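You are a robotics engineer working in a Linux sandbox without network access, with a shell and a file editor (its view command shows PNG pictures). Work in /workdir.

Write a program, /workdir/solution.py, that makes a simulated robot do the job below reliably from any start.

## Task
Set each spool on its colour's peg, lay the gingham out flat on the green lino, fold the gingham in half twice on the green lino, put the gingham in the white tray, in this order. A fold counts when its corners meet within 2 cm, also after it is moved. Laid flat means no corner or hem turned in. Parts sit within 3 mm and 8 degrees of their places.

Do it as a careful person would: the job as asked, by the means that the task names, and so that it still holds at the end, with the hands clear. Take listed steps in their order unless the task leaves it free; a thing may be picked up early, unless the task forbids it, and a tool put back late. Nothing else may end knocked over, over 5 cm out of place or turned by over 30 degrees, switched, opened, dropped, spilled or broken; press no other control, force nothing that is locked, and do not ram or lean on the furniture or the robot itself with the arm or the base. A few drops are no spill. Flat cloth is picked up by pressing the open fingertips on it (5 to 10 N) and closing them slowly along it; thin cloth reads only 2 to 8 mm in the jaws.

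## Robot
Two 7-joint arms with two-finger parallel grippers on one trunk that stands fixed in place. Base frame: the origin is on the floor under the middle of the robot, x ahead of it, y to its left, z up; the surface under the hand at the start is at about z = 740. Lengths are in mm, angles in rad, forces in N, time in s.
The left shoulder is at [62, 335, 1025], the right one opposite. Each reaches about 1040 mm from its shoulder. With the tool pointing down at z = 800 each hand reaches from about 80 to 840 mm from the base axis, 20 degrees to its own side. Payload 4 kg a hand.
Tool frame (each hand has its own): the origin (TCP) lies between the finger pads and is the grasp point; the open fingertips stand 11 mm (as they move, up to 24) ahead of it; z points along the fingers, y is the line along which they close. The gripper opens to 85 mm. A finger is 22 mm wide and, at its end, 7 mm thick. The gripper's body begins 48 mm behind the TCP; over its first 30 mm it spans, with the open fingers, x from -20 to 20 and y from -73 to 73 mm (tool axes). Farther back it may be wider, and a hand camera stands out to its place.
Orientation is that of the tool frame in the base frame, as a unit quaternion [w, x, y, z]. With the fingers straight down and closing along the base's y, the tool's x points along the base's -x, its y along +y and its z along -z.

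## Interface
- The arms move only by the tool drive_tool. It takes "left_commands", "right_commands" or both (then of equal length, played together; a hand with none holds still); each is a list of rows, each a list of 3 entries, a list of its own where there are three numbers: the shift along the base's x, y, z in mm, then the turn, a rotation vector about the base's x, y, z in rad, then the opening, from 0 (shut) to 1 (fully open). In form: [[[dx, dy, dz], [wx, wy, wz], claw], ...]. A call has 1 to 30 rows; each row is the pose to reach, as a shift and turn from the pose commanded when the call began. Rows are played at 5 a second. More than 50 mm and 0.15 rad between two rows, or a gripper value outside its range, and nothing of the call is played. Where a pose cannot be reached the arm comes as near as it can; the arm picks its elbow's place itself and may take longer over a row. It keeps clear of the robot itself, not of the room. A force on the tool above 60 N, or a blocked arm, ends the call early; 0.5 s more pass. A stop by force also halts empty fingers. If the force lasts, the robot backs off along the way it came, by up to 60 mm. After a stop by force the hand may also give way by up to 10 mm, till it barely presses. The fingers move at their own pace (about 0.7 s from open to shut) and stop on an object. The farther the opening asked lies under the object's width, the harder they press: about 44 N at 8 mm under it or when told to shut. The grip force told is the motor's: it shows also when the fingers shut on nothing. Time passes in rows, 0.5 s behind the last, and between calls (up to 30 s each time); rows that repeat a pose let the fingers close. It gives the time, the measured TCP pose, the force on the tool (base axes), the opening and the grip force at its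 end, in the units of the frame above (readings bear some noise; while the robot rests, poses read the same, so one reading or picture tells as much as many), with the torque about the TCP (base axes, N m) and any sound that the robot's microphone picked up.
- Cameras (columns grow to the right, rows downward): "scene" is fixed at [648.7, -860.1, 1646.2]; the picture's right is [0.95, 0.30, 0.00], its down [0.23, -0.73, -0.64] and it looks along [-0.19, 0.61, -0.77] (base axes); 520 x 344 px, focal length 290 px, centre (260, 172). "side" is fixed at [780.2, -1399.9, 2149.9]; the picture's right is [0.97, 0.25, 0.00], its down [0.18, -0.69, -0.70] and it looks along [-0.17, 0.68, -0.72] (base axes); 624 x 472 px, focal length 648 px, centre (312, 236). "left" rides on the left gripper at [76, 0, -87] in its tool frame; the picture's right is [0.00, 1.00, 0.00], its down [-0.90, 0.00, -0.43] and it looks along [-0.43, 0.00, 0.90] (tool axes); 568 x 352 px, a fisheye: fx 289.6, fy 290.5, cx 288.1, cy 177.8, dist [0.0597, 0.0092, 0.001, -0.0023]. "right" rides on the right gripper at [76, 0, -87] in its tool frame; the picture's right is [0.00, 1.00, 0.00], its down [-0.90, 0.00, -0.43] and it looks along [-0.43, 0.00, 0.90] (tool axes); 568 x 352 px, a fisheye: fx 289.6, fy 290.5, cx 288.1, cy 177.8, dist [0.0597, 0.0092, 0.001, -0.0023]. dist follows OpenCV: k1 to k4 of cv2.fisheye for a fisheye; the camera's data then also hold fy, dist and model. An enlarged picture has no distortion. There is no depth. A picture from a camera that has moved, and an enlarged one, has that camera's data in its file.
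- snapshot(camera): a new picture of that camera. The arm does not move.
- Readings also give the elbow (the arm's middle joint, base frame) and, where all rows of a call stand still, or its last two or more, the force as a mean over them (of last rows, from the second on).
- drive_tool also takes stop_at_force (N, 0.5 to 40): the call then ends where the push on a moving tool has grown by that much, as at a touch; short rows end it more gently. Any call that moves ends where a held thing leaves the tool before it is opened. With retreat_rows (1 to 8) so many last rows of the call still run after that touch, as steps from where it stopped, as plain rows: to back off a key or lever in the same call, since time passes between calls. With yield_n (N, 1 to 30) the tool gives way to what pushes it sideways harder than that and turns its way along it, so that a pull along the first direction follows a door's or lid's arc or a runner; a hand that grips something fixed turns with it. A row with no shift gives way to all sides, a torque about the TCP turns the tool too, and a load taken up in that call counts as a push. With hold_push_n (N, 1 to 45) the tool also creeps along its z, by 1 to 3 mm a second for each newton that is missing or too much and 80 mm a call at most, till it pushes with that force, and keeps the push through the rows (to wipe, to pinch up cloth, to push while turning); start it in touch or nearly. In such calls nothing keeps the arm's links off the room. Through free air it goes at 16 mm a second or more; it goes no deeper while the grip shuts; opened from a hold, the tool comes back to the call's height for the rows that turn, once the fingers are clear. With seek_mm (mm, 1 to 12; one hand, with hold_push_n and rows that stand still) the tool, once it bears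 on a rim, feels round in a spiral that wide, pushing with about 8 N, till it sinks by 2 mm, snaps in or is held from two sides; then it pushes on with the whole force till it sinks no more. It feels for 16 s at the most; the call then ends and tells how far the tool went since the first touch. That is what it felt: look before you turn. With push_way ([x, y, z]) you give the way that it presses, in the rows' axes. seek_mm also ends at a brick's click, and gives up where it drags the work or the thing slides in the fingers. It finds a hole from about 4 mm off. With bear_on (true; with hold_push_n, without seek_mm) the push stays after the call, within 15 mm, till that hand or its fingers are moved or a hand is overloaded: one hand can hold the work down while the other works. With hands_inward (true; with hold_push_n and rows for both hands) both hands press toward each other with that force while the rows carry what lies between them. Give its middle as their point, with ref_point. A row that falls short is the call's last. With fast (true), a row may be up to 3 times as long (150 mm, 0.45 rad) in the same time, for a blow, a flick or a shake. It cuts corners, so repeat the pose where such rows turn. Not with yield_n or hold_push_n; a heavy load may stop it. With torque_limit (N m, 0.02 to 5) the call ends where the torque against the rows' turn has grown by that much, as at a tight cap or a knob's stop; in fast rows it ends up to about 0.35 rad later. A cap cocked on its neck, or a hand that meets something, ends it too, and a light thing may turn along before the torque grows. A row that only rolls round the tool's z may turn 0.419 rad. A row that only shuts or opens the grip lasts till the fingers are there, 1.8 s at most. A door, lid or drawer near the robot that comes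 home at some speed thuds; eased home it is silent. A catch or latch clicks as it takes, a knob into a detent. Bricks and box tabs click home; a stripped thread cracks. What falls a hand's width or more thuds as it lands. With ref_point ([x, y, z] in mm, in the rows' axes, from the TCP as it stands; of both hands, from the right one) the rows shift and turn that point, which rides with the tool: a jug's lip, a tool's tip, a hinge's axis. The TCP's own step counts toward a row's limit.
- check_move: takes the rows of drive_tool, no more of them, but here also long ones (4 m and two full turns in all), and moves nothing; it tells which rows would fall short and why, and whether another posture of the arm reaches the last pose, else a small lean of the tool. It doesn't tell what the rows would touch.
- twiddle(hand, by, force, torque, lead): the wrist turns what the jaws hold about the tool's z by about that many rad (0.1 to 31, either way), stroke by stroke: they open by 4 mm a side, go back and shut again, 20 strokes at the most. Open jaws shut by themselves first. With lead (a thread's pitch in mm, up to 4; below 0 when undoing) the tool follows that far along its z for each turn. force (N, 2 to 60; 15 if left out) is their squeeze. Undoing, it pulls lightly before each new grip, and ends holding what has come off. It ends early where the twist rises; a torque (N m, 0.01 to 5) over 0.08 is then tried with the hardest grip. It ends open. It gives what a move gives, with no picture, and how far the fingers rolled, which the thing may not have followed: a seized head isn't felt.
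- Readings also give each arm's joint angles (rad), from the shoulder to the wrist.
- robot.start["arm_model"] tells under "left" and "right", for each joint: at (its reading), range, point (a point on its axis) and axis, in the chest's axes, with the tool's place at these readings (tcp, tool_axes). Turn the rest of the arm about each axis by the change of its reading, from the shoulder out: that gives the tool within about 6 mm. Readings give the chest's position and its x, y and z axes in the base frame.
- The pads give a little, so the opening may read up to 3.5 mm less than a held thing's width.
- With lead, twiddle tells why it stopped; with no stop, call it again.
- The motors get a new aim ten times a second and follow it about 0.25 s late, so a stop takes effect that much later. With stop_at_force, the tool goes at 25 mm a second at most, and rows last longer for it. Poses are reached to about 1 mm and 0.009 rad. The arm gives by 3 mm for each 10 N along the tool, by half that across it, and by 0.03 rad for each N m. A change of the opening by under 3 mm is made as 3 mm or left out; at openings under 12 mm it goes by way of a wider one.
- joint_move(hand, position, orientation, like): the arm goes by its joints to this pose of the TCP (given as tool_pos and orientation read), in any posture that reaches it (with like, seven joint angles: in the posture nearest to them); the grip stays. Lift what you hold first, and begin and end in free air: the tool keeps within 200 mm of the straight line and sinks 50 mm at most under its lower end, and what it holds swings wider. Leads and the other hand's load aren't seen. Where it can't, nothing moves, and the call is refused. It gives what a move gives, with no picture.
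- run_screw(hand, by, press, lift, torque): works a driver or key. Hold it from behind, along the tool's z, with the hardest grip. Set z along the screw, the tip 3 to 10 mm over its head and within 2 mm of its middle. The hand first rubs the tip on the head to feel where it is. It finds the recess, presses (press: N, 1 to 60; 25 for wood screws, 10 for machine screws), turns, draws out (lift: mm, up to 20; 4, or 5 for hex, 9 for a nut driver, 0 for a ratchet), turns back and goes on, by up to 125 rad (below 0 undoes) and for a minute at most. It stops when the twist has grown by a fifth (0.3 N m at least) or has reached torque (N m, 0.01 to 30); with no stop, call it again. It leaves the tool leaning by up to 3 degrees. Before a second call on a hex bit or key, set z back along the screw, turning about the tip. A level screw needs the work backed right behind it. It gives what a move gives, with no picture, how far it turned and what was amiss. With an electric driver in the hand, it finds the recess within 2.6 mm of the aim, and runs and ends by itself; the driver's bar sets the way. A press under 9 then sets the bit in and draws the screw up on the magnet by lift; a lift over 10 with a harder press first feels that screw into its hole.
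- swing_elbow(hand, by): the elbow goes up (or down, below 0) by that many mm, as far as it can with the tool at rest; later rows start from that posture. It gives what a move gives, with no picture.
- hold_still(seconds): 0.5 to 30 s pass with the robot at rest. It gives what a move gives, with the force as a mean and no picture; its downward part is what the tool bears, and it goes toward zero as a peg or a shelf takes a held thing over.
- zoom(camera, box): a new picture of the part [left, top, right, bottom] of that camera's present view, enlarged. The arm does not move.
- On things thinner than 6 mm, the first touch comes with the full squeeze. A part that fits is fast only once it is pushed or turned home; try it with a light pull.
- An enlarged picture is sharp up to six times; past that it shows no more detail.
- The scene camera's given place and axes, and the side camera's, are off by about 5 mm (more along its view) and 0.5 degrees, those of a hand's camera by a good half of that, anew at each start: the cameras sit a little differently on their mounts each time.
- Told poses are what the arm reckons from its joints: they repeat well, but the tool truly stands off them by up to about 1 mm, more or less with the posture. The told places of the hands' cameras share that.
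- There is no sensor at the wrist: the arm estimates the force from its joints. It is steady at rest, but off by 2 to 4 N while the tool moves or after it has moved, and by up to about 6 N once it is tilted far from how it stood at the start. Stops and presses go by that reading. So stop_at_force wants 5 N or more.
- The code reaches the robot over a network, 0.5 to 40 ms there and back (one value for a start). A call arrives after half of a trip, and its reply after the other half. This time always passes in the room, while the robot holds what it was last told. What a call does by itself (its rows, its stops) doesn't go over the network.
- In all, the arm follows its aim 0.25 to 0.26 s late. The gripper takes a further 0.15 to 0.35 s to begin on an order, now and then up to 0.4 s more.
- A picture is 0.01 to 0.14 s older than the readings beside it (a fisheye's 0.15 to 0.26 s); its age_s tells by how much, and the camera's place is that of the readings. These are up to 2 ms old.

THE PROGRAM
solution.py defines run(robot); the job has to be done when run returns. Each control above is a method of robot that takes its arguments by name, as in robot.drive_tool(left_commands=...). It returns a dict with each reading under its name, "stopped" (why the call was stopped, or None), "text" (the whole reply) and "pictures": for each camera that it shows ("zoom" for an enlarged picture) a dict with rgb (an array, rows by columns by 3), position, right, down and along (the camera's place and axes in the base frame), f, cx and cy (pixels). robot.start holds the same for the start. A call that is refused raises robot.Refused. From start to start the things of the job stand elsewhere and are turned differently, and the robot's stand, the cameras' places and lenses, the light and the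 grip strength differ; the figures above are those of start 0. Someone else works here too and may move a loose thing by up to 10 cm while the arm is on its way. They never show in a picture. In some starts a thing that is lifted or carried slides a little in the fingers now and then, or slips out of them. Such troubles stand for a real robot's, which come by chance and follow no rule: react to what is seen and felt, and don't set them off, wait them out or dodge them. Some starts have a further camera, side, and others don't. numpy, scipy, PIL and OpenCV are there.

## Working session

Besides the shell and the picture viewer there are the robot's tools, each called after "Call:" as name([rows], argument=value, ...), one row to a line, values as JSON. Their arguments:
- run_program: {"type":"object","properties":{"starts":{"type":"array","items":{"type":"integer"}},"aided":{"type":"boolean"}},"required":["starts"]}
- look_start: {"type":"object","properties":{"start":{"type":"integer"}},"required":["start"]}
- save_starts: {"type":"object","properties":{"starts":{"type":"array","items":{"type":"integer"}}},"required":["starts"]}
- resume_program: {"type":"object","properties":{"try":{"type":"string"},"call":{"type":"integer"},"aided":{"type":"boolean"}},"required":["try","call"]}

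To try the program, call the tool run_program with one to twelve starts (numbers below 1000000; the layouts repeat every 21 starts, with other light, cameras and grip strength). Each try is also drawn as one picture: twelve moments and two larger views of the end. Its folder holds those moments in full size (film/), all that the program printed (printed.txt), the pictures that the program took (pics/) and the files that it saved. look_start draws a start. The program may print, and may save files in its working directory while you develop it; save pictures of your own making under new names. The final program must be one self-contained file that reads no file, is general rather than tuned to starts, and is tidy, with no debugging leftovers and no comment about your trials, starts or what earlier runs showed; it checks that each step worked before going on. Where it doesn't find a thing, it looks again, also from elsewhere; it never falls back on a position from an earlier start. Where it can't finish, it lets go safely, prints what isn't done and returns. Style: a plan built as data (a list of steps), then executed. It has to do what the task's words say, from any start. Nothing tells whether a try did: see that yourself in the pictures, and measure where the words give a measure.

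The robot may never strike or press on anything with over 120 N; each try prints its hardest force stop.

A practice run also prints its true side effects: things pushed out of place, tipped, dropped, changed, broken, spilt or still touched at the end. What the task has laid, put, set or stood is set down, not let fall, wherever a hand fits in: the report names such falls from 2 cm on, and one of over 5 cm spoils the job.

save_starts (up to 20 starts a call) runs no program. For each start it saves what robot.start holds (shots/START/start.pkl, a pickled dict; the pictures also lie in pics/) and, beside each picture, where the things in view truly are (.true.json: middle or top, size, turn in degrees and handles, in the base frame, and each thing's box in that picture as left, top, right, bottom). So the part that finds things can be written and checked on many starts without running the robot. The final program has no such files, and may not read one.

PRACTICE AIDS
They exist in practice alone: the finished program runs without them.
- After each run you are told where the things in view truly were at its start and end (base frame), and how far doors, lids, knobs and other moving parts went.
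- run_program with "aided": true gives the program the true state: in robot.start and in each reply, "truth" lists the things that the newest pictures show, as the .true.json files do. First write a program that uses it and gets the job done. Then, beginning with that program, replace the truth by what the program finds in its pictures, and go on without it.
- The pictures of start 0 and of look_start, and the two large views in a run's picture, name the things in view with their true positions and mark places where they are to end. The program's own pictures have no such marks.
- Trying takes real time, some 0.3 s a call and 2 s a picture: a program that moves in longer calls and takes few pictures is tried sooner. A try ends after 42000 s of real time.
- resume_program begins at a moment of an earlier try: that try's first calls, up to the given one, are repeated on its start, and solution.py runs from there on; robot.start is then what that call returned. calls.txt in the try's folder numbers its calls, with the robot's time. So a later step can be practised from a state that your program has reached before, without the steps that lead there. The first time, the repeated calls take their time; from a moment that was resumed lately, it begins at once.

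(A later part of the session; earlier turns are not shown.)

```bash
cd /workdir && cat dev/see.py
```

```text
# ---------------------------------------------------------------- pictures

TABLE = 740.0
LINO = np.array([121.0, 145.0, 120.0])
CAMERA_AXES = np.array([[0, 1, 0], [-0.9025, 0, -0.4306], [-0.4306, 0, 0.9025]])
ABOVE_FINGERS, WIDE, FINGERTIPS = (168, 0, 408, 240), (112, 0, 464, 352), (144, 64, 432, 352)


def lookup(image, pixels):
    """The image's values at these (column, row) places."""
    pixels = np.asarray(pixels, np.float32)
    grid = pixels.reshape(-1, pixels.shape[-2], 2)
    values = cv2.remap(image, grid, None, cv2.INTER_LINEAR, borderMode=cv2.BORDER_REPLICATE)
    return values.reshape(pixels.shape[:-1] + image.shape[2:])


def blur(image, sigma):
    return cv2.GaussianBlur(image.astype(np.float32), (0, 0), sigma)


def circle(count):
    angles = np.arange(count) * 2 * np.pi / count
    return np.stack([np.cos(angles), np.sin(angles)], -1)


def lattice(*ranges):
    return np.stack(np.meshgrid(*ranges, indexing="ij"), -1).reshape(-1, len(ranges))


class Picture:
    """An enlarged picture of a hand's camera, which truly sits off its told place by offset."""

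    def __init__(self, shot, offset, gains):
        self.rgb = np.minimum(shot["rgb"] * gains, 255).astype(np.float32)
        self.axes = np.array([shot["right"], shot["down"], shot["along"]])
        self.eye = np.array(shot["position"]) + np.array(offset) @ self.axes
        self.f, self.centre = shot["f"], np.array([shot["cx"], shot["cy"]])

    def sample(self, points):
        """The colours at these points, and whether each shows in the picture clear of the fingers."""
        seen_from = (points - self.eye) @ self.axes.T
        slopes = seen_from[..., :2] / np.maximum(seen_from[..., 2:], 1)
        pixels = slopes * self.f + self.centre
        inside = np.all((pixels > 1) & (pixels < len(self.rgb) - 2), -1)
        clear = (slopes[..., 1] < 0.11) | ((abs(slopes[..., 0]) < 0.27) & (slopes[..., 1] < 0.55))
        return lookup(self.rgb, pixels), inside & clear

    def onto(self, point, z):
        """Where the line of sight through this point crosses the height z."""
        ray = point - self.eye
        return (self.eye + ray * (z - self.eye[2]) / ray[2])[:2]


def camera_offset(picture):
    """How far a hand's camera sits off its told place (its own axes), from the outline of the open pads."""
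    half, tip, face = 11.3, 9.7, 42.6
    edge = [((x, face, tip), (0, 0, 1)) for x in np.linspace(-7, 7, 8)]
    edge += [((-half, face, z), (-1, 0, 0)) for z in np.linspace(tip - 24, tip - 4, 8)]
    edge += [((half, face + y, tip), (0.3, 0, 0.3)) for y in np.linspace(0.5, 2.5, 6)]
    points, outward = np.concatenate([edge, np.array(edge) * [1, -1, 1]]).transpose(1, 0, 2)
    light = np.log(blur(picture.rgb[..., 1], 1.5) + 10)

    def light_at(places, offsets):
        seen = ((places - CAMERA_AT) @ CAMERA_AXES.T)[None] - offsets[:, None]
        return lookup(light, seen[..., :2] / seen[..., 2:] * picture.f + picture.centre)

    best = np.zeros(3)
    for span, count, step in ((9, 29, 2.5), (1.5, 13, 1.2), (0.5, 11, 1.0)):
        offsets = best + lattice(*[np.linspace(-span, span, count)] * 3)
        contrast = light_at(points + step * outward, offsets) - light_at(points - step * outward, offsets)
        best = offsets[np.clip(contrast, -0.2, 0.6).mean(1).argmax()]
    return best


def lino_colour(*samples):
    """The lino's colour in the first of these sets of colours that shows enough of it."""
    for rgb in samples:
        red, green, blue = rgb.T
        greenish = (green > 0.54 * (red + blue)) & (abs(red / (green + 1) - 0.85) < 0.23) & (abs(blue / (green + 1) - 0.8) < 0.17)
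        if (greenish & (green > 40)).sum() > 0.03 * len(rgb):
            return np.median(rgb[greenish & (green > 40)], 0)
    return LINO


def white_balance(rgb):
    """The gains that take the colour cast out of a camera, from a picture that shows the lino."""
    gains = LINO / lino_colour(np.asarray(rgb, np.float32)[::3, ::3].reshape(-1, 3))
    return gains / gains.min()


class Map:
    """Pictures laid onto a level plane; each place shows the picture that was taken nearest to it."""

    def __init__(self, pictures, z, middle, half, grain=1.0):
        self.z, self.grain, self.origin = z, grain, np.array(middle[:2], float) - half
        xs, ys = (self.origin[i] + np.arange(0, 2 * np.broadcast_to(half, 2)[i], grain) for i in (0, 1))
        self.xy = np.stack(np.meshgrid(xs, ys), -1)
        points = np.dstack([self.xy, np.full(self.xy.shape[:2], z)])
        self.rgb, best = np.zeros(points.shape, np.float32), np.full(points.shape[:2], np.inf)
        ground = np.ones_like(self.rgb)
        for picture in pictures:
            rgb, seen = picture.sample(points)
            far = np.linalg.norm(points - picture.eye, axis=-1)
            better = seen & (far < best)
            self.rgb[better], best[better] = rgb[better], far[better]
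            ground[better] = lino_colour(rgb[seen][::7], picture.rgb[::5, ::5].reshape(-1, 3))
        self.seen = np.isfinite(best)
        self.rgb = blur(self.rgb, 0.7) + 1
        self.hue, self.saturation, self.light = cv2.split(cv2.cvtColor(self.rgb, cv2.COLOR_RGB2HSV))
        self.ground = blur(ground, 0.7) + 1
        tint = np.log(self.rgb / self.ground)
        self.shade = np.exp(tint[..., 1])
        glare = (self.rgb[..., 0] > 248) | ((self.rgb[..., 0] > 215) & (self.shade > 1.26))
        self.warmth = np.maximum(tint[..., 0] - tint[..., 1], np.where(glare, 0.2, -np.inf)).astype(np.float32)
        self.lino = self.seen & self.hued(65, 195, 0.05) & (self.warmth < 0.11) & (self.shade > 0.3)

    def hued(self, low, high, saturation):
        return ((self.hue - low) % 360 < (high - low) % 360) & (self.saturation > saturation)

    def colour(self, name):
        """Where the map shows this colour of thread or disc."""
        return self.seen & {
            "red": self.hued(335, 14, 0.35),
            "green": self.hued(95, 165, 0.3) & (self.warmth < -0.17),
            "blue": self.hued(200, 250, 0.35),
            "yellow": self.hued(39, 72, 0.4),
            "black": (self.saturation < 0.25) & (self.shade < 0.72) & (self.warmth > 0.08),
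        }[name]

    def at(self, image, xy):
        xy = np.asarray(xy, float)
        return lookup(image.astype(np.float32), (np.atleast_2d(xy) - self.origin) / self.grain).reshape(
            xy.shape[:-1] + image.shape[2:])

    def distance(self, mask):
        """How far each place is from the mask."""
        return np.minimum(cv2.distanceTransform((~mask).astype(np.uint8), cv2.DIST_L2, 5), 1e4) * self.grain

    def grown(self, mask, by):
        return self.distance(mask) <= by if by > 0 else self.distance(~mask) > -by

    def box(self, middle, way, half_length, half_width):
        offset = self.xy - middle
        return (abs(offset @ way) <= half_length) & (abs(offset @ across(way)) <= half_width)

    def spot(self, middle, radius):
        return np.linalg.norm(self.xy - middle, axis=-1) <= radius

    def outlines(self, mask):
        """The outline of each patch in the mask, the largest first."""
        found, _ = cv2.findContours(mask.astype(np.uint8), cv2.RETR_EXTERNAL, cv2.CHAIN_APPROX_NONE)
        return [self.origin + c[:, 0] * self.grain for c in sorted(found, key=cv2.contourArea, reverse=True)]

    def filled(self, outline):
        mask = np.zeros(self.seen.shape, np.uint8)
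        cv2.fillPoly(mask, [np.round((outline - self.origin) / self.grain).astype(np.int32)], 1)
        return mask > 0

    def gingham(self, wood=False):
        """Where the map shows cloth with orange and pale checks; where wood is known to lie, only well inside the checks."""
        warm = self.seen & (self.warmth > 0.11) & (self.shade > 0.35)
        orange = warm & self.hued(8, 36, 0.2) & (self.saturation > blur(self.saturation, 9 / self.grain) + 0.12)
        pale = warm & (self.shade > 0.9) & (self.saturation < blur(self.saturation, 9 / self.grain) - 0.08)
        checked = np.minimum(blur(orange, 12 / self.grain), blur(pale, 12 / self.grain)) > 0.07
        core = self.grown(self.grown(checked & warm, -14), 14)
        cloth = warm & self.grown(core, 14) & (self.grown(core, -10) | np.logical_not(wood))
        return np.any([self.filled(outline) for outline in self.outlines(cloth)] + [np.zeros_like(cloth)], 0)


def area(outline):
    return cv2.contourArea(outline.astype(np.float32))


def hull(outline):
    return cv2.convexHull(outline.astype(np.float32))[:, 0].astype(float)


def centroid(outline):
    moments = cv2.moments(outline.astype(np.float32))
    return np.array([moments["m10"], moments["m01"]]) / max(moments["m00"], 1e-6)


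# ---------------------------------------------------------------- finding pegs and spools

COLOURS = ("red", "green", "blue", "yellow", "black")
THREAD_TINTS = {"red": (0.85, -0.2), "green": (-0.42, -0.5), "blue": (-0.28, 0.42), "yellow": (0.27, -0.95),
                "black": (0.03, -0.12)}
SPOOL_RADIUS, SPOOL_LENGTH, THREAD_RADIUS, THREAD_LENGTH = 15.0, 42.0, 13.0, 35.0
BOARD_TOP, STAND_TOP, PEG_TOP, PEG_PITCH, DISC_RADIUS = TABLE + 8, TABLE + 26, TABLE + 56, 60.0, 21.3


def find_disc(picture, near):
    """The middle of the disc that lies about there, whatever its colour; None if there is none."""
    view = Map([picture], STAND_TOP, near, 50, 0.5)
    lab = cv2.cvtColor(view.rgb / 256, cv2.COLOR_RGB2Lab) * np.float32([0.4, 1, 1])
    best = np.array(near, float)
    for span, step, gap in ((20, 1.0, 1.8), (1.2, 0.2, 0.8)):
        middles = best + lattice(*[np.arange(-span, span + 0.1, step)] * 2)
        inner, outer = (view.at(lab, middles[:, None] + (DISC_RADIUS + r) * circle(48)) for r in (-gap, gap))
        edge = np.linalg.norm(inner - outer, axis=-1)
        index = np.minimum(edge, 12 if step == 1 else 40).mean(1).argmax()
        best = middles[index]
    return best if np.median(edge[index]) > 4 else None


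def find_discs(view):
    """The coloured discs that lie bare, each as its colour and middle."""
    discs = []
    for name in COLOURS[:-1]:
        washed_out = view.seen & view.hued(52, 72, 0.28) & (name == "yellow")
        for outline in view.outlines(view.grown(view.colour(name) | washed_out, 1.5))[:9]:
            middle, radius = cv2.minEnclosingCircle(outline.astype(np.float32))
            if abs(radius - DISC_RADIUS - 1) < 4.5 and area(hull(outline)) > 0.72 * np.pi * radius ** 2:
                discs.append((name, np.array(middle)))
    return discs


def find_pegs(view, holes=()):
    """The row of pegs from near to far, each as its disc's colour (None under a spool) and place; or None."""
    marks, black = [(None, hole) for hole in holes] + find_discs(view), view.colour("black")
    best, least = None, 0.25
    for (_, a), (_, b) in itertools.permutations(marks, 2):
        if abs(norm(b - a) - PEG_PITCH) > 5 or b[0] < a[0]:
            continue
        for first in range(len(COLOURS) - 1):
            slots = a + np.outer(np.arange(len(COLOURS)) - first, PEG_PITCH * unit(b - a))
            hits = [next((mark for mark in marks if norm(mark[1] - slot) < 10), None) for slot in slots]
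            seen = [i for i, hit in enumerate(hits) if hit]
            if len(seen) < len(COLOURS) - 1:
                continue
            pitch, start = np.polyfit(seen, [hits[i][1] for i in seen], 1)
            row = [(hit[0] if hit else "black", start + i * pitch) for i, hit in enumerate(hits)]
            fit = min([1.0] + [view.at(black, p + 17 * circle(24)).mean() - view.at(black, p + 26 * circle(24)).mean()
                               for name, p in row if name == "black"])
            if fit > least:
                best, least = row, fit
    return best


class Spool:
    """A standing spool's top, or a lying spool's middle and axis."""

    def __init__(self, xy, axis=None):
        self.xy, self.axis = np.array(xy, float), axis

    def footprint(self, view, margin=0.0):
        if self.axis is None:
            return view.spot(self.xy, SPOOL_RADIUS + margin)
        return view.box(self.xy, self.axis, SPOOL_LENGTH / 2 + margin, SPOOL_RADIUS + margin)


def find_holes(view):
    """Dark holes with bright wood all round them."""
    light = blur(view.rgb[..., 0], 1.0 / view.grain)
    ring = [view.xy + 9 * way for way in circle(12)]
    dimmest = np.min([view.at(light, xy) for xy in ring], 0)
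    wood = view.seen & (view.warmth > 0.08) & ~view.hued(44, 72, 0.33)
    wooden = np.all([view.at(wood, xy) > 0.5 for xy in ring], 0)
    holes = []
    for outline in view.outlines(wooden & (light < 0.62 * dimmest) & (dimmest > 0.75 * view.ground[..., 0])):
        middle = outline.mean(0)
        depth = np.clip(0.75 * view.at(dimmest, middle) - light, 0, None) * view.spot(middle, 6.5)
        spread = np.linalg.eigvalsh(np.cov(view.xy[depth > 0].T)) if (depth > 0).sum() > 8 else [0, 1]
        if 18 < (depth > 0).sum() * view.grain ** 2 < 95 and spread[0] > 0.4 * spread[1]:
            holes.append((view.xy * depth[..., None]).sum((0, 1)) / depth.sum())
    return holes


def find_lying(view):
    """Spools on their sides: a block of thread between two wooden flanges."""
    along, wide = THREAD_LENGTH / 2, THREAD_RADIUS
    body = lattice(np.linspace(2 - along, along - 2, 7), np.linspace(2 - wide, wide - 2, 5))
    flanges = lattice([-along - 2, along + 2], np.linspace(-wide + 2, wide - 2, 7))
    sides = lattice(np.linspace(4 - along, along - 4, 7), [-wide - 2.5, wide + 2.5])
    trials = lattice(np.arange(-5, 5.1), np.arange(-5, 5.1), np.radians(np.arange(0, 180, 3)))
    cos, sin = np.cos(trials[:, 2:]), np.sin(trials[:, 2:])
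    spools = []
    for name in COLOURS:
        thread = view.colour(name)
        wood = (view.warmth > 0.13) & (view.shade > 0.6) & ~thread & view.seen
        thread_blur, wood_blur = blur(thread, 1 / view.grain), blur(wood, 1 / view.grain)
        for outline in view.outlines(view.grown(view.grown(thread, -3), 3)):
            if not 400 < area(outline) < 1350:
                continue

            def shares(image, points):
                turned = np.stack([cos * points[:, 0] - sin * points[:, 1], sin * points[:, 0] + cos * points[:, 1]], -1)
                return view.at(image, centroid(outline) + trials[:, None, :2] + turned)

            inside = shares(thread_blur, body).mean(1)
            ends = shares(wood_blur, flanges).reshape(len(trials), 2, -1).mean(2)
            beside = shares(thread_blur + 0.3 * wood_blur, sides).mean(1)
            best = (2 * inside + ends.mean(1) - beside).argmax()
            if inside[best] > 0.6 and ends[best].min() > 0.45:
                spools.append(Spool(centroid(outline) + trials[best, :2], toward(trials[best, 2])))
    return spools


def thread_colour(picture, foot):
    """The colour of the thread on a spool that stands with its foot there."""
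    facing = heading(picture.eye - foot)
    points = [foot + at(THREAD_RADIUS * toward(facing + turn), rise)
              for turn, rise in lattice(np.linspace(-0.5, 0.5, 7), np.linspace(9, 27, 9))]
    red, green, blue = np.log(np.median(picture.sample(np.array(points))[0], 0) + 1)
    return min(THREAD_TINTS, key=lambda name: norm(np.array([red - green, blue - green]) - THREAD_TINTS[name]))
```

```bash
cd /workdir && for f in log clog x full tail e34 e40 e41 h sum fine; do echo "#### $f"; cat dev/$f.py; done; cat dev/mk.sh dev/r.sh
```

```text
#### log

import time, pickle
np.set_printoptions(precision=1,suppress=True,linewidth=170)
TRUTH={}; LIMIT=[1e9]
class Spy:
    def __init__(self,robot): self.r=robot; self.start=robot.start; self.Refused=robot.Refused; self.n=0; self.keep(robot.start)
    def keep(self,r):
        for t in r.get('truth') or []: TRUTH[t['name']]=t
        if 'clock' in r: TRUTH['clock']=r['clock']
        for h in HANDS:
            if h+'_elbow' in r and r[h+'_elbow'][2]<960: print(stamp(),'ELBOW',h,r[h+'_elbow'])
        return r
    def __getattr__(self,k):
        f=getattr(self.r,k)
        def g(**kw):
            if TRUTH.get('clock',0)>LIMIT[0]: raise SystemExit
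            self.n+=1; TRUTH['call']=self.n; return self.keep(f(**kw))
        return g
def stamp(): return f"[{TRUTH.get('call',0)} t{TRUTH.get('clock',0):.0f}]"
def note(S,spool,grasp,room):
    T=[(norm(np.array(t['centre'][:2])-spool.xy),n,t) for n,t in TRUTH.items() if 'spool' in n]
    tr=''
    if T: _,n,t=min(T); tr=f"{n[:5]} T{t['tilt']} z{t['centre'][2]} err{spool.xy-t['centre'][:2]}"
    print(stamp(),'spool',spool.xy,None if spool.axis is None else round(np.degrees(heading(spool.axis))),tr,grasp.use,'yaw',round(grasp.pose.yaw,2),'lean',grasp.lean,'w',grasp.width,'room',round(room,1))
_move=Arms.move
def _m(self,paths,**kw):
    ok=_move(self,paths,**kw)
    if not ok and not ('stop_at_force' in kw and self.last['stopped'] and 'as much as' in self.last['stopped']):
        print(stamp(),'  NOT OK',{h:(np.round(p[-1].p),round(p[-1].yaw,2),np.round(p[-1].lean,2),np.round(self.pose(h).p),round(self.pose(h).yaw,2),self.last[h+'_joint angles']) for h,p in paths.items()},str(self.last['stopped'])[:160],[l[:200] for l in self.last['text'].split('\n') if not l.startswith(('left_','right_','chest','clock')) and 'joints allow' not in l][:2])
    return ok
Arms.move=_m
#### clog

def gtruth():
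    g=TRUTH.get('gingham')
    return (np.round(g['own_corners']).astype(int).tolist(),g['lies_open']) if g else None
SHOWN=[0]; CUR={}
def show(view,outline,corners,tag=''):
    im=np.ascontiguousarray(view.rgb[:,:,::-1].clip(0,255).astype(np.uint8)); px=lambda p:tuple(np.round((np.array(p[:2])-view.origin)/view.grain).astype(int).tolist())
    cv2.polylines(im,[np.round((outline-view.origin)/view.grain).astype(np.int32)],True,(255,0,0),1)
    g=gtruth()
    for t in g[0] if g else []: cv2.circle(im,px(t),6,(255,0,255),2)
    im=np.ascontiguousarray(im[::-1])
    for c in corners:
        if c.quality>0.04:
            x,y=px(c.xy-24*unit(c.hems[0].along+c.hems[1].along)); cv2.putText(im,'%d'%(100*c.quality),(x-12,len(im)-y+6),0,0.75,(0,255,255),2)
    SHOWN[0]+=1; big=len(im)>280
    cv2.imwrite(f"{'v' if big else 'c'}{TRUTH.get('call',0):03d}.jpg",im)
    print(stamp(),'see' if big else ' close',[(np.round(c.xy).astype(int).tolist(),round(float(c.quality),2))+((round(min(norm(c.xy-t[:2]) for t in g[0])),) if g else ()) for c in corners[:4 if big else 1] if c.quality>0.04],g[1] if g and big else '')
def state(tag):
    r=CUR['B'].arms.last; i=lambda v:np.round(v).astype(int).tolist()
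    print(stamp(),tag,*[f"{h[0]}{i(r[h+'_tool_pos'])} w{r[h+'_gripper_width']}" for h in HANDS if CUR['B'].arms.asked[h]<30],*(gtruth() or ()))
FINE=[0]
def ENOUGH(): return FINE[0]>=0
def begin(robot,limit):
    LIMIT[0]=limit; B=CUR['B']=Bench(Spy(robot)); return B
#### x
import os
def TC(): return np.array(TRUTH['gingham']['own_corners'],float)
KNOWN={'8':([-.2,1.4,-3.8],[.8,3.2,.1],[510.,-47]),'18':([1.5,-2.5,0],[-.8,1.4,1.7],[510.,-93])}
RUN=int(os.getcwd().split('/')[-1][:3])
def start(robot):
    B=begin(robot,2000); l,r,p=KNOWN[os.getcwd().split('start')[-1].split('_')[0]]; B.offsets={'left':np.array(l),'right':np.array(r)}
    C=Cloth(B); C.place=np.array(p); C.far_end=780; return B,C,B.arms
PICS=[]
def peek(B,hands=HANDS,box=(204,130,372,298)):
    for h in hands:
        PICS.append(cv2.resize(B.robot.zoom(camera=h,box=list(box))['pictures']['zoom']['rgb'][:,:,::-1],(330,330),interpolation=cv2.INTER_AREA))
def wide(B,xy,half=230,cam='side'):
    s=B.robot.start['pictures'].get(cam) or SIDECAM
    d=np.array(xy,float)-s['position']; u=np.array([d@s['right'],d@s['down']])/(d@s['along'])*s['f']+[s['cx'],s['cy']]; r=half*s['f']/(d@s['along'])
    PICS.append(cv2.resize(B.robot.zoom(camera=cam,box=[int(v) for v in (*(u-r),*(u+r))])['pictures']['zoom']['rgb'][:,:,::-1],(330,330),interpolation=cv2.INTER_AREA))
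def top(view): PICS.append(cv2.resize(np.ascontiguousarray(view.rgb[::-1,:,::-1].clip(0,255).astype(np.uint8)),(330,330),interpolation=cv2.INTER_AREA))
def dump(cols=5):
    P=PICS+[np.zeros_like(PICS[0])]*(-len(PICS)%cols)
    cv2.imwrite('peek.jpg',np.vstack([np.hstack(P[i:i+cols]) for i in range(0,len(P),cols)]))
def miss():
    T=TC(); D=np.linalg.norm(T[:,None]-T[None],axis=-1); return np.round(np.sort(D[np.triu_indices(4,1)])).astype(int).tolist()
#### full

SKIP=(); LIM=1000
def dev_plan(robot,plan):
    B=CUR['B']=plan[0].act.__self__; B.robot=B.arms.robot=Spy(robot); LIMIT[0]=LIM
    if 1 in SKIP: plan[1]=plan[1]._replace(act=plan[1].act.__self__.find_stand)
    return [s for i,s in enumerate(plan) if i==1 or i not in SKIP]
def miss():
    if 'gingham' not in TRUTH: return ''
    T=TC(); D=np.linalg.norm(T[:,None]-T[None],axis=-1); return np.round(np.sort(D[np.triu_indices(4,1)])).astype(int).tolist()
def top(view): cv2.imwrite(f"t{TRUTH.get('call',0):03d}.jpg",view.rgb[::-1,:,::-1].clip(0,255).astype(np.uint8))
def peek(B,hands=HANDS,box=(204,130,372,298)):
    cv2.imwrite(f"p{TRUTH.get('call',0):03d}.jpg",np.hstack([cv2.resize(B.robot.zoom(camera=h,box=list(box))['pictures']['zoom']['rgb'][:,:,::-1],(330,330),interpolation=cv2.INTER_AREA) for h in hands]))
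#### tail

import builtins as _b, traceback as _tb
_log=open('log.txt','w')
def print(*a,**k):
    k.pop('flush',None); _b.print(*a,file=_log,flush=True,**k)
_run=run
def run(robot):
    try: _run(robot)
    except SystemExit: print('ABORT')
    except Exception: print(_tb.format_exc()); _b.print('EXC')
#### e34
def run(robot):
    global INSIDE,NARROW_PINCH,TILT
    B=begin(robot,3000); l,r,p=KNOWN[os.getcwd().split('start')[-1]]; B.offsets={'left':np.array(l),'right':np.array(r)}
    T=Tray(B); C=Cloth(B,T); F=Folder(C,T); B.arms.rest(); C.make_room()
    C.sheet=Sheet(C.inspect(np.array([515.,-30]))[0]); F.spine_way=toward(np.pi/2); state(f'strip {C.sheet.sides}')
    INSIDE,NARROW_PINCH,TILT=VAR.get(RUN,(6,31,0.15))
    F.fold_twice(); F.put_away()
VAR={}
#### e40
SKIP=(7,); LIM=1300
def ENOUGH(): return TRUTH.get('clock',0)>1000
def P0(t): return [(0,44,t),(0,33,t),(0,24,t),(0,14,.6*t),(0,5,0)]
def P1(t): return [(35,44,t),(25,28,t),(22,16,t),(15,10,.5*t),(0,6,0)]
def P2(t): return [(45,44,t),(38,26,t),(36,13,t),(32,11,0),(0,7,0)]
VARS=[dict(w=40,s=45,path=P0(.45)),dict(w=40,s=45,path=P1(.45)),dict(w=40,s=45,path=P2(.3)),dict(w=31,s=45.5,path=P0(.45)),
      dict(w=31,s=45.5,path=P1(.45)),dict(w=31,s=45.5,path=P2(.3)),dict(w=31,s=30.5,path=P1(.3))]
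V={}; VN=[int(os.getcwd().split('start')[-1])]
def vary():
    VN[0]+=1; V.update(VARS[VN[0]%len(VARS)]); print('  var',VN[0]%len(VARS))
#### e41
SKIP=(7,); LIM=1200; FINE[0]=-1
def P0(t): return [(0,44,t),(0,33,t),(0,24,t),(0,14,.6*t),(0,5,0)]
def P1(t): return [(35,44,t),(25,28,t),(22,16,t),(15,10,.5*t),(0,6,0)]
def P2(t): return [(45,44,t),(38,26,t),(36,13,t),(32,11,0),(0,7,0)]
VARS=[dict(w=40,s=45,path=P0(.45)),dict(w=40,s=45,path=P1(.45)),dict(w=40,s=45,path=P2(.3)),dict(w=31,s=45.5,path=P0(.45)),
      dict(w=31,s=45.5,path=P1(.45)),dict(w=31,s=45.5,path=P2(.3)),dict(w=31,s=30.5,path=P1(.3))]
V={}; VN=[int(os.getcwd().split('start')[-1])]
def vary():
    VN[0]+=1; V.update(VARS[VN[0]%len(VARS)]); print('  var',VN[0]%len(VARS))
SKIP=(1,7); LIM=400
#### h
import sys,json,glob,cv2,os,re,numpy as np
src=''.join(open(f'/workdir/dev/{n}.py').read() for n in 'motion see seecloth bench spools tray cloth fold'.split()); exec(src)
np.set_printoptions(precision=2,suppress=True,linewidth=170)
def load(f):
    d=json.load(open(f[:-3]+'json')); d['rgb']=cv2.imread(f)[:,:,::-1]; return Picture(d,(0,0,0),gains(f,d))
GAINS={}
def gains(f,d):
    run=f.split('/')[3]
    if run not in GAINS:
        Z=zooms(run); K=sorted(Z); GAINS[run]=[white_balance(cv2.imread(Z[k])[:,:,::-1]) for k in K[:2]]
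    return GAINS[run][d.get('camera',d.get('of',''))=='right']
def zooms(run):
    C=[int(l.split()[0]) for l in open(f'/workdir/runs/{run}/calls.txt') if l.rstrip().endswith('zoom')]
    F=sorted(glob.glob(f'/workdir/runs/{run}/pics/*zoom.png'),key=lambda f:int(os.path.basename(f)[:-9]))
    return dict(zip(C[-len(F):],F))
def aim(p): return p.onto(p.eye+100*(p.axes[2]+p.axes[1]*(284-p.centre[1])/p.f),TABLE)
def maps(run,kind='v'):
    Z=zooms(run)
    for f in sorted(glob.glob(f'/workdir/runs/{run}/{kind}[0-9]*.jpg')):
        n=int(os.path.basename(f)[1:-4]); size=cv2.imread(f).shape[0]
        if n not in Z or size>700: continue
        P=[load(Z[k]) for k in ((n-2,n) if size==660 else (n,)) if k in Z]
        yield n,P,np.mean([aim(p) for p in P],0),size/2
def grid(T,cols,out='/workdir/view/m.png'):
    T=T+[T[0]*0]*(-len(T)%cols); cv2.imwrite(out,np.vstack([np.hstack(T[i:i+cols]) for i in range(0,len(T),cols)]))
def pic(view,size,tag='',outlines=()):
    im=np.ascontiguousarray(view.rgb[:,:,::-1].clip(0,255).astype(np.uint8))
    for o in outlines: cv2.polylines(im,[np.round((o-view.origin)/view.grain).astype(np.int32)],True,(255,0,0),2)
    return cv2.putText(cv2.resize(im[::-1],(size,size),interpolation=cv2.INTER_AREA),tag,(2,14),0,0.5,(0,0,255),2)
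#### sum
import sys,glob,re
# compact summary of a batch: python3 dev/sum.py RUN_FIRST RUN_LAST
a,b=int(sys.argv[1]),int(sys.argv[-1])
for d in sorted(glob.glob('/workdir/runs/*_start*'),key=lambda d:(d.split('/')[-1][:3],int(d.split('start')[-1]))):
    n=d.split('/')[-1]
    if not a<=int(n[:3])<=b: continue
    out=[]; t=''
    try: L=open(d+'/log.txt').read().split('\n')
    except OSError: continue
    for l in L:
        m=re.match(r'\[(\d+) t(\d+)\]',l)
        if m: c,t=m.groups()
        if '==' in l[:20]: out.append(f"|{l.split('== ')[1].split()[0]}@{t}") if l.split('== ')[1].split()[0] in('make','lay','fold','put','take') else 0
        elif l.startswith('  sheet'): w=l.split(); out.append(f"s{float(w[-1])*100:.0f}/{float(w[-2]):.0f}")
        elif 'FOLD' in l:
            m=re.search(r'deeper \[(.*?)\] broader \[(.*?)\] flaw (\S+) miss \[(.*?)\]',l)
            if m: f=lambda s:','.join(f'{float(v):.0f}' for v in s.split()); v=[int(x) for x in m[4].split(',')]; out.append(f"F(d{f(m[1])} b{f(m[2])} f{float(m[3]):.0f})={v[1] if v[-1]>200 else v[-1]}")
        elif 'TRAY over' in l: out.append('T'+l.split()[4])
        elif ' heap' in l: out.append('heap')
        elif 'trailed' in l: out.append('tr')
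        elif ' taut' in l: out.append('^')
        elif 'NOT OK' in l: out.append(f'NOK{c}')
        elif 'looking again' in l or l.startswith(('could not','not done','ABORT','the job','Traceback')) or 'Error' in l: out.append(f"<{c}:{l.replace('; looking again','')[:60]}>")
    print(n,'L%d'%(int(n.split('start')[1])%21),' '.join(out),f't{t}')
#### fine
import sys,re,glob,collections,numpy as np
# per fine lay: variant, way, area/flaw before -> after
R=collections.defaultdict(list)
for run in sys.argv[1:]:
  for d in sorted(glob.glob(f'/workdir/runs/{run}_start*'),key=lambda d:int(d.split('start')[-1])):
    out=[]; pend=None; before=None; var=None
    for l in open(d+'/log.txt'):
        m=re.match(r'\[(\d+) t(\d+)\]',l)
        if m: c,t=m.groups()
        if l.startswith('  sheet'):
            w=l.replace('[',' ').replace(']',' ').split(); sides=list(map(float,w[1:5])); f,a=float(w[5]),float(w[6]); flat=min(sides)>348 and f<8 and .995<a<1.1
            if pend: out.append(f"v{var}{pend}{a*100:.0f}/{f:.0f}{'!' if flat else ''}"); R[var].append((before>.93,flat,pend))
            elif not out or not out[-1].startswith('('): out.append(f"({c}@{t}:{a*100:.0f})")
            else: out[-1]=f"({c}@{t}:{a*100:.0f})"
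            pend=None; before=a
        elif l.startswith('  var'): var=int(l.split()[1])
        elif ' smoothed' in l or ' lowered' in l:
            x=re.search(r' l\[(\d+)',l)
            if x: pend='>' if int(x[1])>510 else '<'
    print(d.split('start')[-1],' '.join(out))
for v in sorted(R): r=np.array([x[:2] for x in R[v]]); print('var',v,'from open',r[r[:,0],1].sum(),'/',r[:,0].sum(),'from rough',r[~r[:,0],1].sum(),'/',(~r[:,0]).sum())
#!/bin/bash
cd /workdir; f=""; for n in "$@"; do f="$f dev/$n.py"; done
cat $f dev/tail.py > solution.py && python3 -m py_compile solution.py && date
#!/bin/bash
# short logs and pictures of runs
cd /workdir; date; F=""
for r in "$@"; do echo "-- $r"; grep -E "strip|hem|pinched|hang|FOLD|TRAY|Trouble|could|Error|NOT OK" runs/${r}_start*/log.txt | cut -c1-190 | head -14
F="$F $(ls runs/${r}_start*/[vpt][0-9]*.jpg | awk -F/ '{print substr($3,2) " " $0}' | sort | cut -d' ' -f2 | head -12)"; done
python3 - $F <<'P'
import cv2,numpy as np,sys
T=[]
for f in sys.argv[1:]:
    i=cv2.imread(f)
    if '/v' in f: i=i[170:-170,170:-170]
    for k in range(round(i.shape[1]/i.shape[0])): T.append(cv2.resize(i[:,k*i.shape[0]:(k+1)*i.shape[0]],(240,240),interpolation=cv2.INTER_AREA))
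import os; n=int(os.environ.get("N",8)); T+=[T[0]*0]*(-len(T)%n); cv2.imwrite('view/m.png',np.vstack([np.hstack(T[i:i+n]) for i in range(0,len(T),n)]))
P
```

```bash
cd /workdir && cat dev/spools.py; ls runs/089_start126/pics | head -8; cat runs/089_start126/pics/$(ls runs/089_start126/pics | grep zoom.json | head -1); head -20 runs/089_start126/calls.txt
```

```text
# ---------------------------------------------------------------- the spools

TURNING_LEAN = 0.52


class Grasp:
    """A pose that takes a spool, the spool's middle then, and what can be done with that hold."""

    def __init__(self, hand, middle, yaw, lean, ahead, width, use, liking=0.0, axis_turn=0.0):
        self.lean, self.width, self.use, self.liking, self.axis_turn = lean, width, use, liking, axis_turn
        pose = Pose(middle, easy_yaw(hand, middle, yaw, 2 * np.pi), lean * toward(yaw), width)
        self.pose = pose.shifted(-pose.axes @ ahead)
        self.in_hand = np.array(ahead, float)

    def holding(self, middle, yaw, lean=None):
        """The pose that brings the held spool's middle there."""
        pose = Pose(middle, yaw, (self.lean if lean is None else lean) * toward(yaw), 0)
        return pose.shifted(-pose.axes @ self.in_hand)


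class Spools:
    """Sets the spools on their pegs with the hand that is nearer to the stand."""

    def __init__(self, bench):
        self.bench, self.arms, self.done = bench, bench.arms, set()
        self.hand, self.row, self.board = "left", None, None

    def look_for_pegs(self, xy):
        picture = self.bench.look(self.hand, xy, 380, np.pi / 2, WIDE)
        holes = find_holes(Map([picture], STAND_TOP + SPOOL_LENGTH, xy, 260))
        return find_pegs(Map([picture], STAND_TOP, xy, 300, 1.5), holes)

    def find_stand(self):
        """Finds the pegs and notes which of them bear a spool."""
        bench = self.bench
        rough = self.row or find_pegs(Map(bench.overview, STAND_TOP, (540, -85), np.array([400, 640]), 2.0))
        places = [(x, y) for y in (300, 100, -100) for x in (440, 640)]
        for xy in ([rough[2][1]] if rough else []) + places:
            row = self.look_for_pegs(xy)
            if row and norm(row[2][1] - xy) > 40:
                row = self.look_for_pegs(row[2][1])
            names = [name for name, _ in self.row or row or []]
            if not row or set(names) != set(COLOURS):
                continue
            self.row = [(name, p) for name, (_, p) in zip(names, row)]
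            self.done = {name for name, (bare, _) in zip(names, row) if not bare}
            self.pegs, self.stand, self.way = dict(self.row), row[2][1], unit(row[-1][1] - row[0][1])
            if self.board is None:
                view, beside = bench.table, np.array(list(self.pegs.values()))
                side = min((1, -1), key=lambda s: view.at(view.lino, beside + s * 75 * across(self.way)).mean())
                self.board = self.stand + side * 40 * across(self.way)
            return
        raise Trouble("the pegs are not in sight")

    def off_board(self, xy):
        """The shortest way from the board to this place."""
        axes = np.array([self.way, across(self.way)])
        local = axes @ (xy - self.board)
        return (local - np.clip(local, [-155, -80], [155, 80])) @ axes

    def spools_in(self, picture, xy, half):
        tops, sides = (Map([picture], TABLE + z, xy, half) for z in (48, 19))
        lying = find_lying(sides)
        standing = [Spool(p) for p in find_holes(tops)
                    if all(norm(picture.onto(at(p, tops.z), sides.z) - s.xy) > 25 for s in lying)]
        barred = sides.box(self.stand, self.way, 152, 38) | sides.grown(sides.gingham(), -18)
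        return [s for s in standing + lying if sides.at(barred, s.xy) < 0.5 and self.bench.on_lino(s.xy, 20)]

    def search(self):
        """Yields the loose spools, near the board first and then all over the lino."""
        front = unit(self.board - self.stand)
        places = [self.board + x * self.way + 45 * front for x in (-110, 110)]
        wider = [p for p in self.board + lattice(np.arange(-300, 601, 200), np.arange(-650, 201, 200))
                 if self.bench.on_lino(p, 40) and norm(p - SHOULDER[self.hand][:2]) < 780]
        for xy in places + sorted(wider, key=lambda p: norm(p - self.board)):
            found = self.spools_in(self.bench.look(self.hand, xy, 380), xy, 220)
            yield from sorted(found, key=lambda s: (s.axis is not None, norm(s.xy - xy)))

    def look_closely(self, xy):
        """The spool that is now nearest to this place, seen from straight above, and the room around it."""
        for _ in range(3):
            picture = self.bench.look(self.hand, xy, 270)
            found = self.spools_in(picture, xy, 130)
            if not found:
                break
            spool = min(found, key=lambda s: norm(s.xy - xy))
            if norm(spool.xy - xy) > 25:
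                xy = spool.xy
                continue
            view = Map([picture] + self.bench.overview, TABLE + 15, xy, 200)
            board = view.box(self.board, self.way, 155, 80)
            cloth = view.gingham()
            things = view.grown(view.grown(~view.lino & ~view.grown(board, 8) & ~view.grown(cloth, 5), -2), 2)
            things = (things | view.grown(cloth, -20)) & ~spool.footprint(view, 8) & self.bench.on_lino(view.xy, -12)
            others = [s.footprint(view) for s in found if s is not spool]
            row = view.box(self.stand, self.way, 135, 15)
            levels = {BOARD_TOP + 1: board, STAND_TOP + 1: view.box(self.stand, self.way, 148, 28),
                      BOARD_TOP + SPOOL_LENGTH + 2: np.any(others + [things], 0), STAND_TOP + SPOOL_LENGTH + 2: row}
            return spool, view, {height: view.distance(mask) for height, mask in levels.items()}
        raise Trouble("a spool is no longer where it was seen")

    def grasps(self, spool):
        """The ways to take this spool."""
        off = self.off_board(spool.xy)
        floor = BOARD_TOP if norm(off) < 7 else TABLE
        if spool.axis is None:
            may_lean = 7 <= norm(off) < 40
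            middle = at(spool.xy - may_lean * 5 * unit(off), floor + SPOOL_LENGTH / 2)
            for yaw, lean in lattice(np.arange(24) * np.pi / 12, (0.25, 0.42)):
                ahead = np.array([6 * np.sin(lean), 0, 8 + 6 * np.cos(lean)])
                liking = -8 * lean - may_lean * 12 * abs(unit(off) @ across(toward(yaw)))
                yield Grasp(self.hand, middle, yaw, lean, ahead, 44 + 4 * may_lean, "move" if may_lean else "peg", liking)
            return
        middle = at(spool.xy, floor + SPOOL_RADIUS)
        for yaw in heading(spool.axis) + np.array([0, np.pi]):
            yield Grasp(self.hand, middle, yaw, TURNING_LEAN, (0, 0, 15.5), 42, "stand", 6)
            for lean in (0, 0.25, -0.25):
                yield Grasp(self.hand, middle, yaw, lean, (0, 0, 13), 42, "lay", -4 * abs(lean), np.pi / 2)
                yield Grasp(self.hand, middle, yaw + np.pi / 2, lean, (0, 0, 24), 54, "lay", -2 - 4 * abs(lean))

    def choose(self, spool, view, levels):
        """The best grasp and the room it has."""
        options = []
        for grasp in self.grasps(spool):
            twist = abs(grasp.pose.yaw - mid_yaw(self.hand, spool.xy))
            if twist < 2.5 and in_reach(self.hand, grasp.pose):
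                room = clearance(view, levels, grasp.pose)
                options.append((2 * min(room, 7) + 0.05 * min(room, 30) + grasp.liking - 0.5 * twist, room, grasp))
        if not options:
            raise Trouble("a spool is out of reach")
        return max(options, key=lambda option: option[0])[:0:-1]

    def take(self, grasp):
        bench, hand = self.bench, self.hand
        back = -grasp.pose.axes[:, 2] if grasp.use == "stand" else UP
        bench.travel(hand, grasp.pose.shifted(42 * back))
        if not self.arms.go(hand, grasp.pose, stop_at_force=9) and norm(self.arms.pose(hand).p - grasp.pose.p) > 4:
            raise Trouble("the fingers met something")
        self.arms.grip({hand: 0})
        if not grasp.width - 23 < self.arms.opening(hand) < grasp.width - 5:
            self.arms.grip({hand: grasp.width})
            raise Trouble("the fingers missed the spool")

    def carry(self, goal):
        self.bench.travel(self.hand, goal, STAND_TOP + SPOOL_LENGTH + 48)
        if self.arms.opening(self.hand) < 20:
            raise Trouble("the spool slipped out")

    def let_go(self, grasp):
        self.arms.grip({self.hand: grasp.width + 4})
        self.bench.go(self.hand, self.arms.pose(self.hand).shifted(50 * UP), step=25)

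    def find_room(self, spool):
        """A place on the lino that is free just now and where the hand can lie low."""
        bench = self.bench

        def best(view):
            reach = np.linalg.norm(view.xy - SHOULDER[self.hand][:2], axis=-1)
            allowed = (reach > 520) & (reach < 640) & (view.xy[..., 0] > 400)
            return bench.free_place(view, spool.xy, allowed, spool.footprint(view, 20))

        place = best(bench.table)
        return best(Map([bench.look(self.hand, place, 380, box=WIDE)] + bench.overview, TABLE, place, 220, 2.0))

    def set_down(self, grasp, place):
        """Sets the held spool down, upright if the hold allows it."""
        bench, hand = self.bench, self.hand
        floor = BOARD_TOP if norm(self.off_board(place)) < 7 else TABLE
        middle = at(place, floor + (SPOOL_RADIUS if grasp.use == "lay" else SPOOL_LENGTH / 2))
        yaw = mid_yaw(hand, place)
        if grasp.use == "stand":
            yaw += 0.85 * side_of(hand)
            pose = grasp.holding(middle, yaw, TURNING_LEAN - np.pi / 2)
            self.carry(grasp.holding(middle + 90 * UP, yaw, 0))
            bench.go(hand, pose.shifted(70 * UP), pose.shifted(40 * UP), pose.shifted(16 * UP))
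        else:
            pose = grasp.holding(middle, grasp.pose.yaw if grasp.use == "peg" else yaw + grasp.axis_turn)
            self.carry(pose.shifted(18 * UP))
        self.arms.go(hand, pose.shifted(-10 * UP), stop_at_force=6)
        self.let_go(grasp)
        if grasp.use == "stand":
            bench.lift_clear(hand)
            bench.untwist()

    def set_on_peg(self, grasp):
        """Names the held spool's colour and sets it on that peg; False if it is still in the hand."""
        bench, hand = self.bench, self.hand
        now = self.arms.pose(hand)
        bench.go(hand, within_reach(hand, now.but(p=at(now.p, CLEAR_Z))))
        picture, now = bench.picture(hand, FINGERTIPS), self.arms.pose(hand)
        colour = thread_colour(picture, now.p + now.axes @ grasp.in_hand - UP * SPOOL_LENGTH / 2)
        if colour in self.done:
            return False
        yaw = easy_yaw(hand, self.pegs[colour], heading(self.way))
        self.carry(within_reach(hand, grasp.holding(at(self.pegs[colour], PEG_TOP + 52), yaw)))
        peg = find_disc(bench.picture(hand, FINGERTIPS), self.pegs[colour])
        if peg is None:
            return False
        seated = grasp.holding(at(peg, STAND_TOP + SPOOL_LENGTH / 2), yaw)
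        bench.go(hand, seated.shifted(UP * (PEG_TOP - STAND_TOP + 12)), step=20)
        self.arms.go(hand, seated.shifted(-8 * UP), stop_at_force=7)
        if self.arms.pose(hand).p[2] > seated.p[2] + 16:
            self.arms.go(hand, *[self.arms.pose(hand)] * 3, hold_push_n=8, seek_mm=5, push_way=[0, 0, -1])
        print(stamp(), "seated", colour, self.arms.pose(hand).p - seated.p)  # dev
        if self.arms.pose(hand).p[2] > seated.p[2] + 25:
            return False
        self.let_go(grasp)
        self.done.add(colour)
        return True

    def handle(self, xy, fussy):
        """Works on the spool at this place till it is on its peg; False if it has too little room as yet."""
        place = None
        for _ in range(5):
            spool, view, levels = self.look_closely(xy)
            grasp, room = self.choose(spool, view, levels)
            note(self, spool, grasp, room)  # dev
            if room < 2 and fussy:
                return False
            if grasp.use != "peg" and place is None:
                place, xy = self.find_room(spool), spool.xy
                continue
            self.take(grasp)
            if grasp.use != "peg":
                self.set_down(grasp, place)
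                xy = place
            elif self.set_on_peg(grasp):
                return True
            else:
                self.set_down(grasp, spool.xy)
                self.find_stand()
                break
        raise Trouble("a spool would not go on its peg")

    def recover(self):
        """Sets down what the hand may still hold and lifts it clear."""
        hand = self.hand
        if self.arms.asked[hand] == 0 and self.arms.opening(hand) > 20:
            self.arms.go(hand, self.arms.pose(hand).shifted(-150 * UP), stop_at_force=6)
            self.arms.grip({hand: self.arms.opening(hand) + 16})
        self.bench.go_home()

    def set_all(self):
        self.bench.park(other(self.hand))
        self.find_stand()
        for _ in range(len(COLOURS) + 7):
            if len(self.done) == len(COLOURS):
                return
            try:
                put_off = []
                for spool in itertools.islice(self.search(), len(COLOURS) - len(self.done)):
                    if self.handle(spool.xy, True):
                        break
                    put_off.append(spool)
                else:
                    if not put_off:
                        raise Trouble("no loose spool is in sight")
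                    self.handle(put_off[0].xy, False)
            except Trouble as trouble:
                print(f"spools: {trouble}; looking again")
                self.recover()
            if len(self.done) == len(COLOURS):
                self.find_stand()
        if len(self.done) < len(COLOURS):
            raise Trouble("not on their pegs: " + ", ".join(c for c in COLOURS if c not in self.done))
000_left.json
000_left.png
000_right.json
000_right.png
000_scene.json
000_scene.png
000_side.json
000_side.png
{"position": [530.6, 329.9, 1238.9], "right": [-1.0, -0.0071, 0.0056], "down": [-0.0057, 0.9788, 0.2046], "along": [-0.007, 0.2045, -0.9788], "f": 372.0, "cx": 284.0, "cy": 287.3, "age_s": 0.236}1 8.7 s joint_move
2 16.5 s joint_move
3 21.0 s drive_tool
4 22.0 s hold_still
5 22.1 s zoom
6 23.1 s hold_still
7 23.1 s zoom
8 29.3 s drive_tool
9 30.3 s hold_still
10 30.3 s zoom
11 31.4 s hold_still
12 31.4 s zoom
13 34.5 s drive_tool
14 37.5 s drive_tool
15 38.5 s hold_still
16 38.5 s zoom
17 41.6 s drive_tool
18 45.4 s drive_tool
19 46.4 s hold_still
20 46.4 s zoom
```

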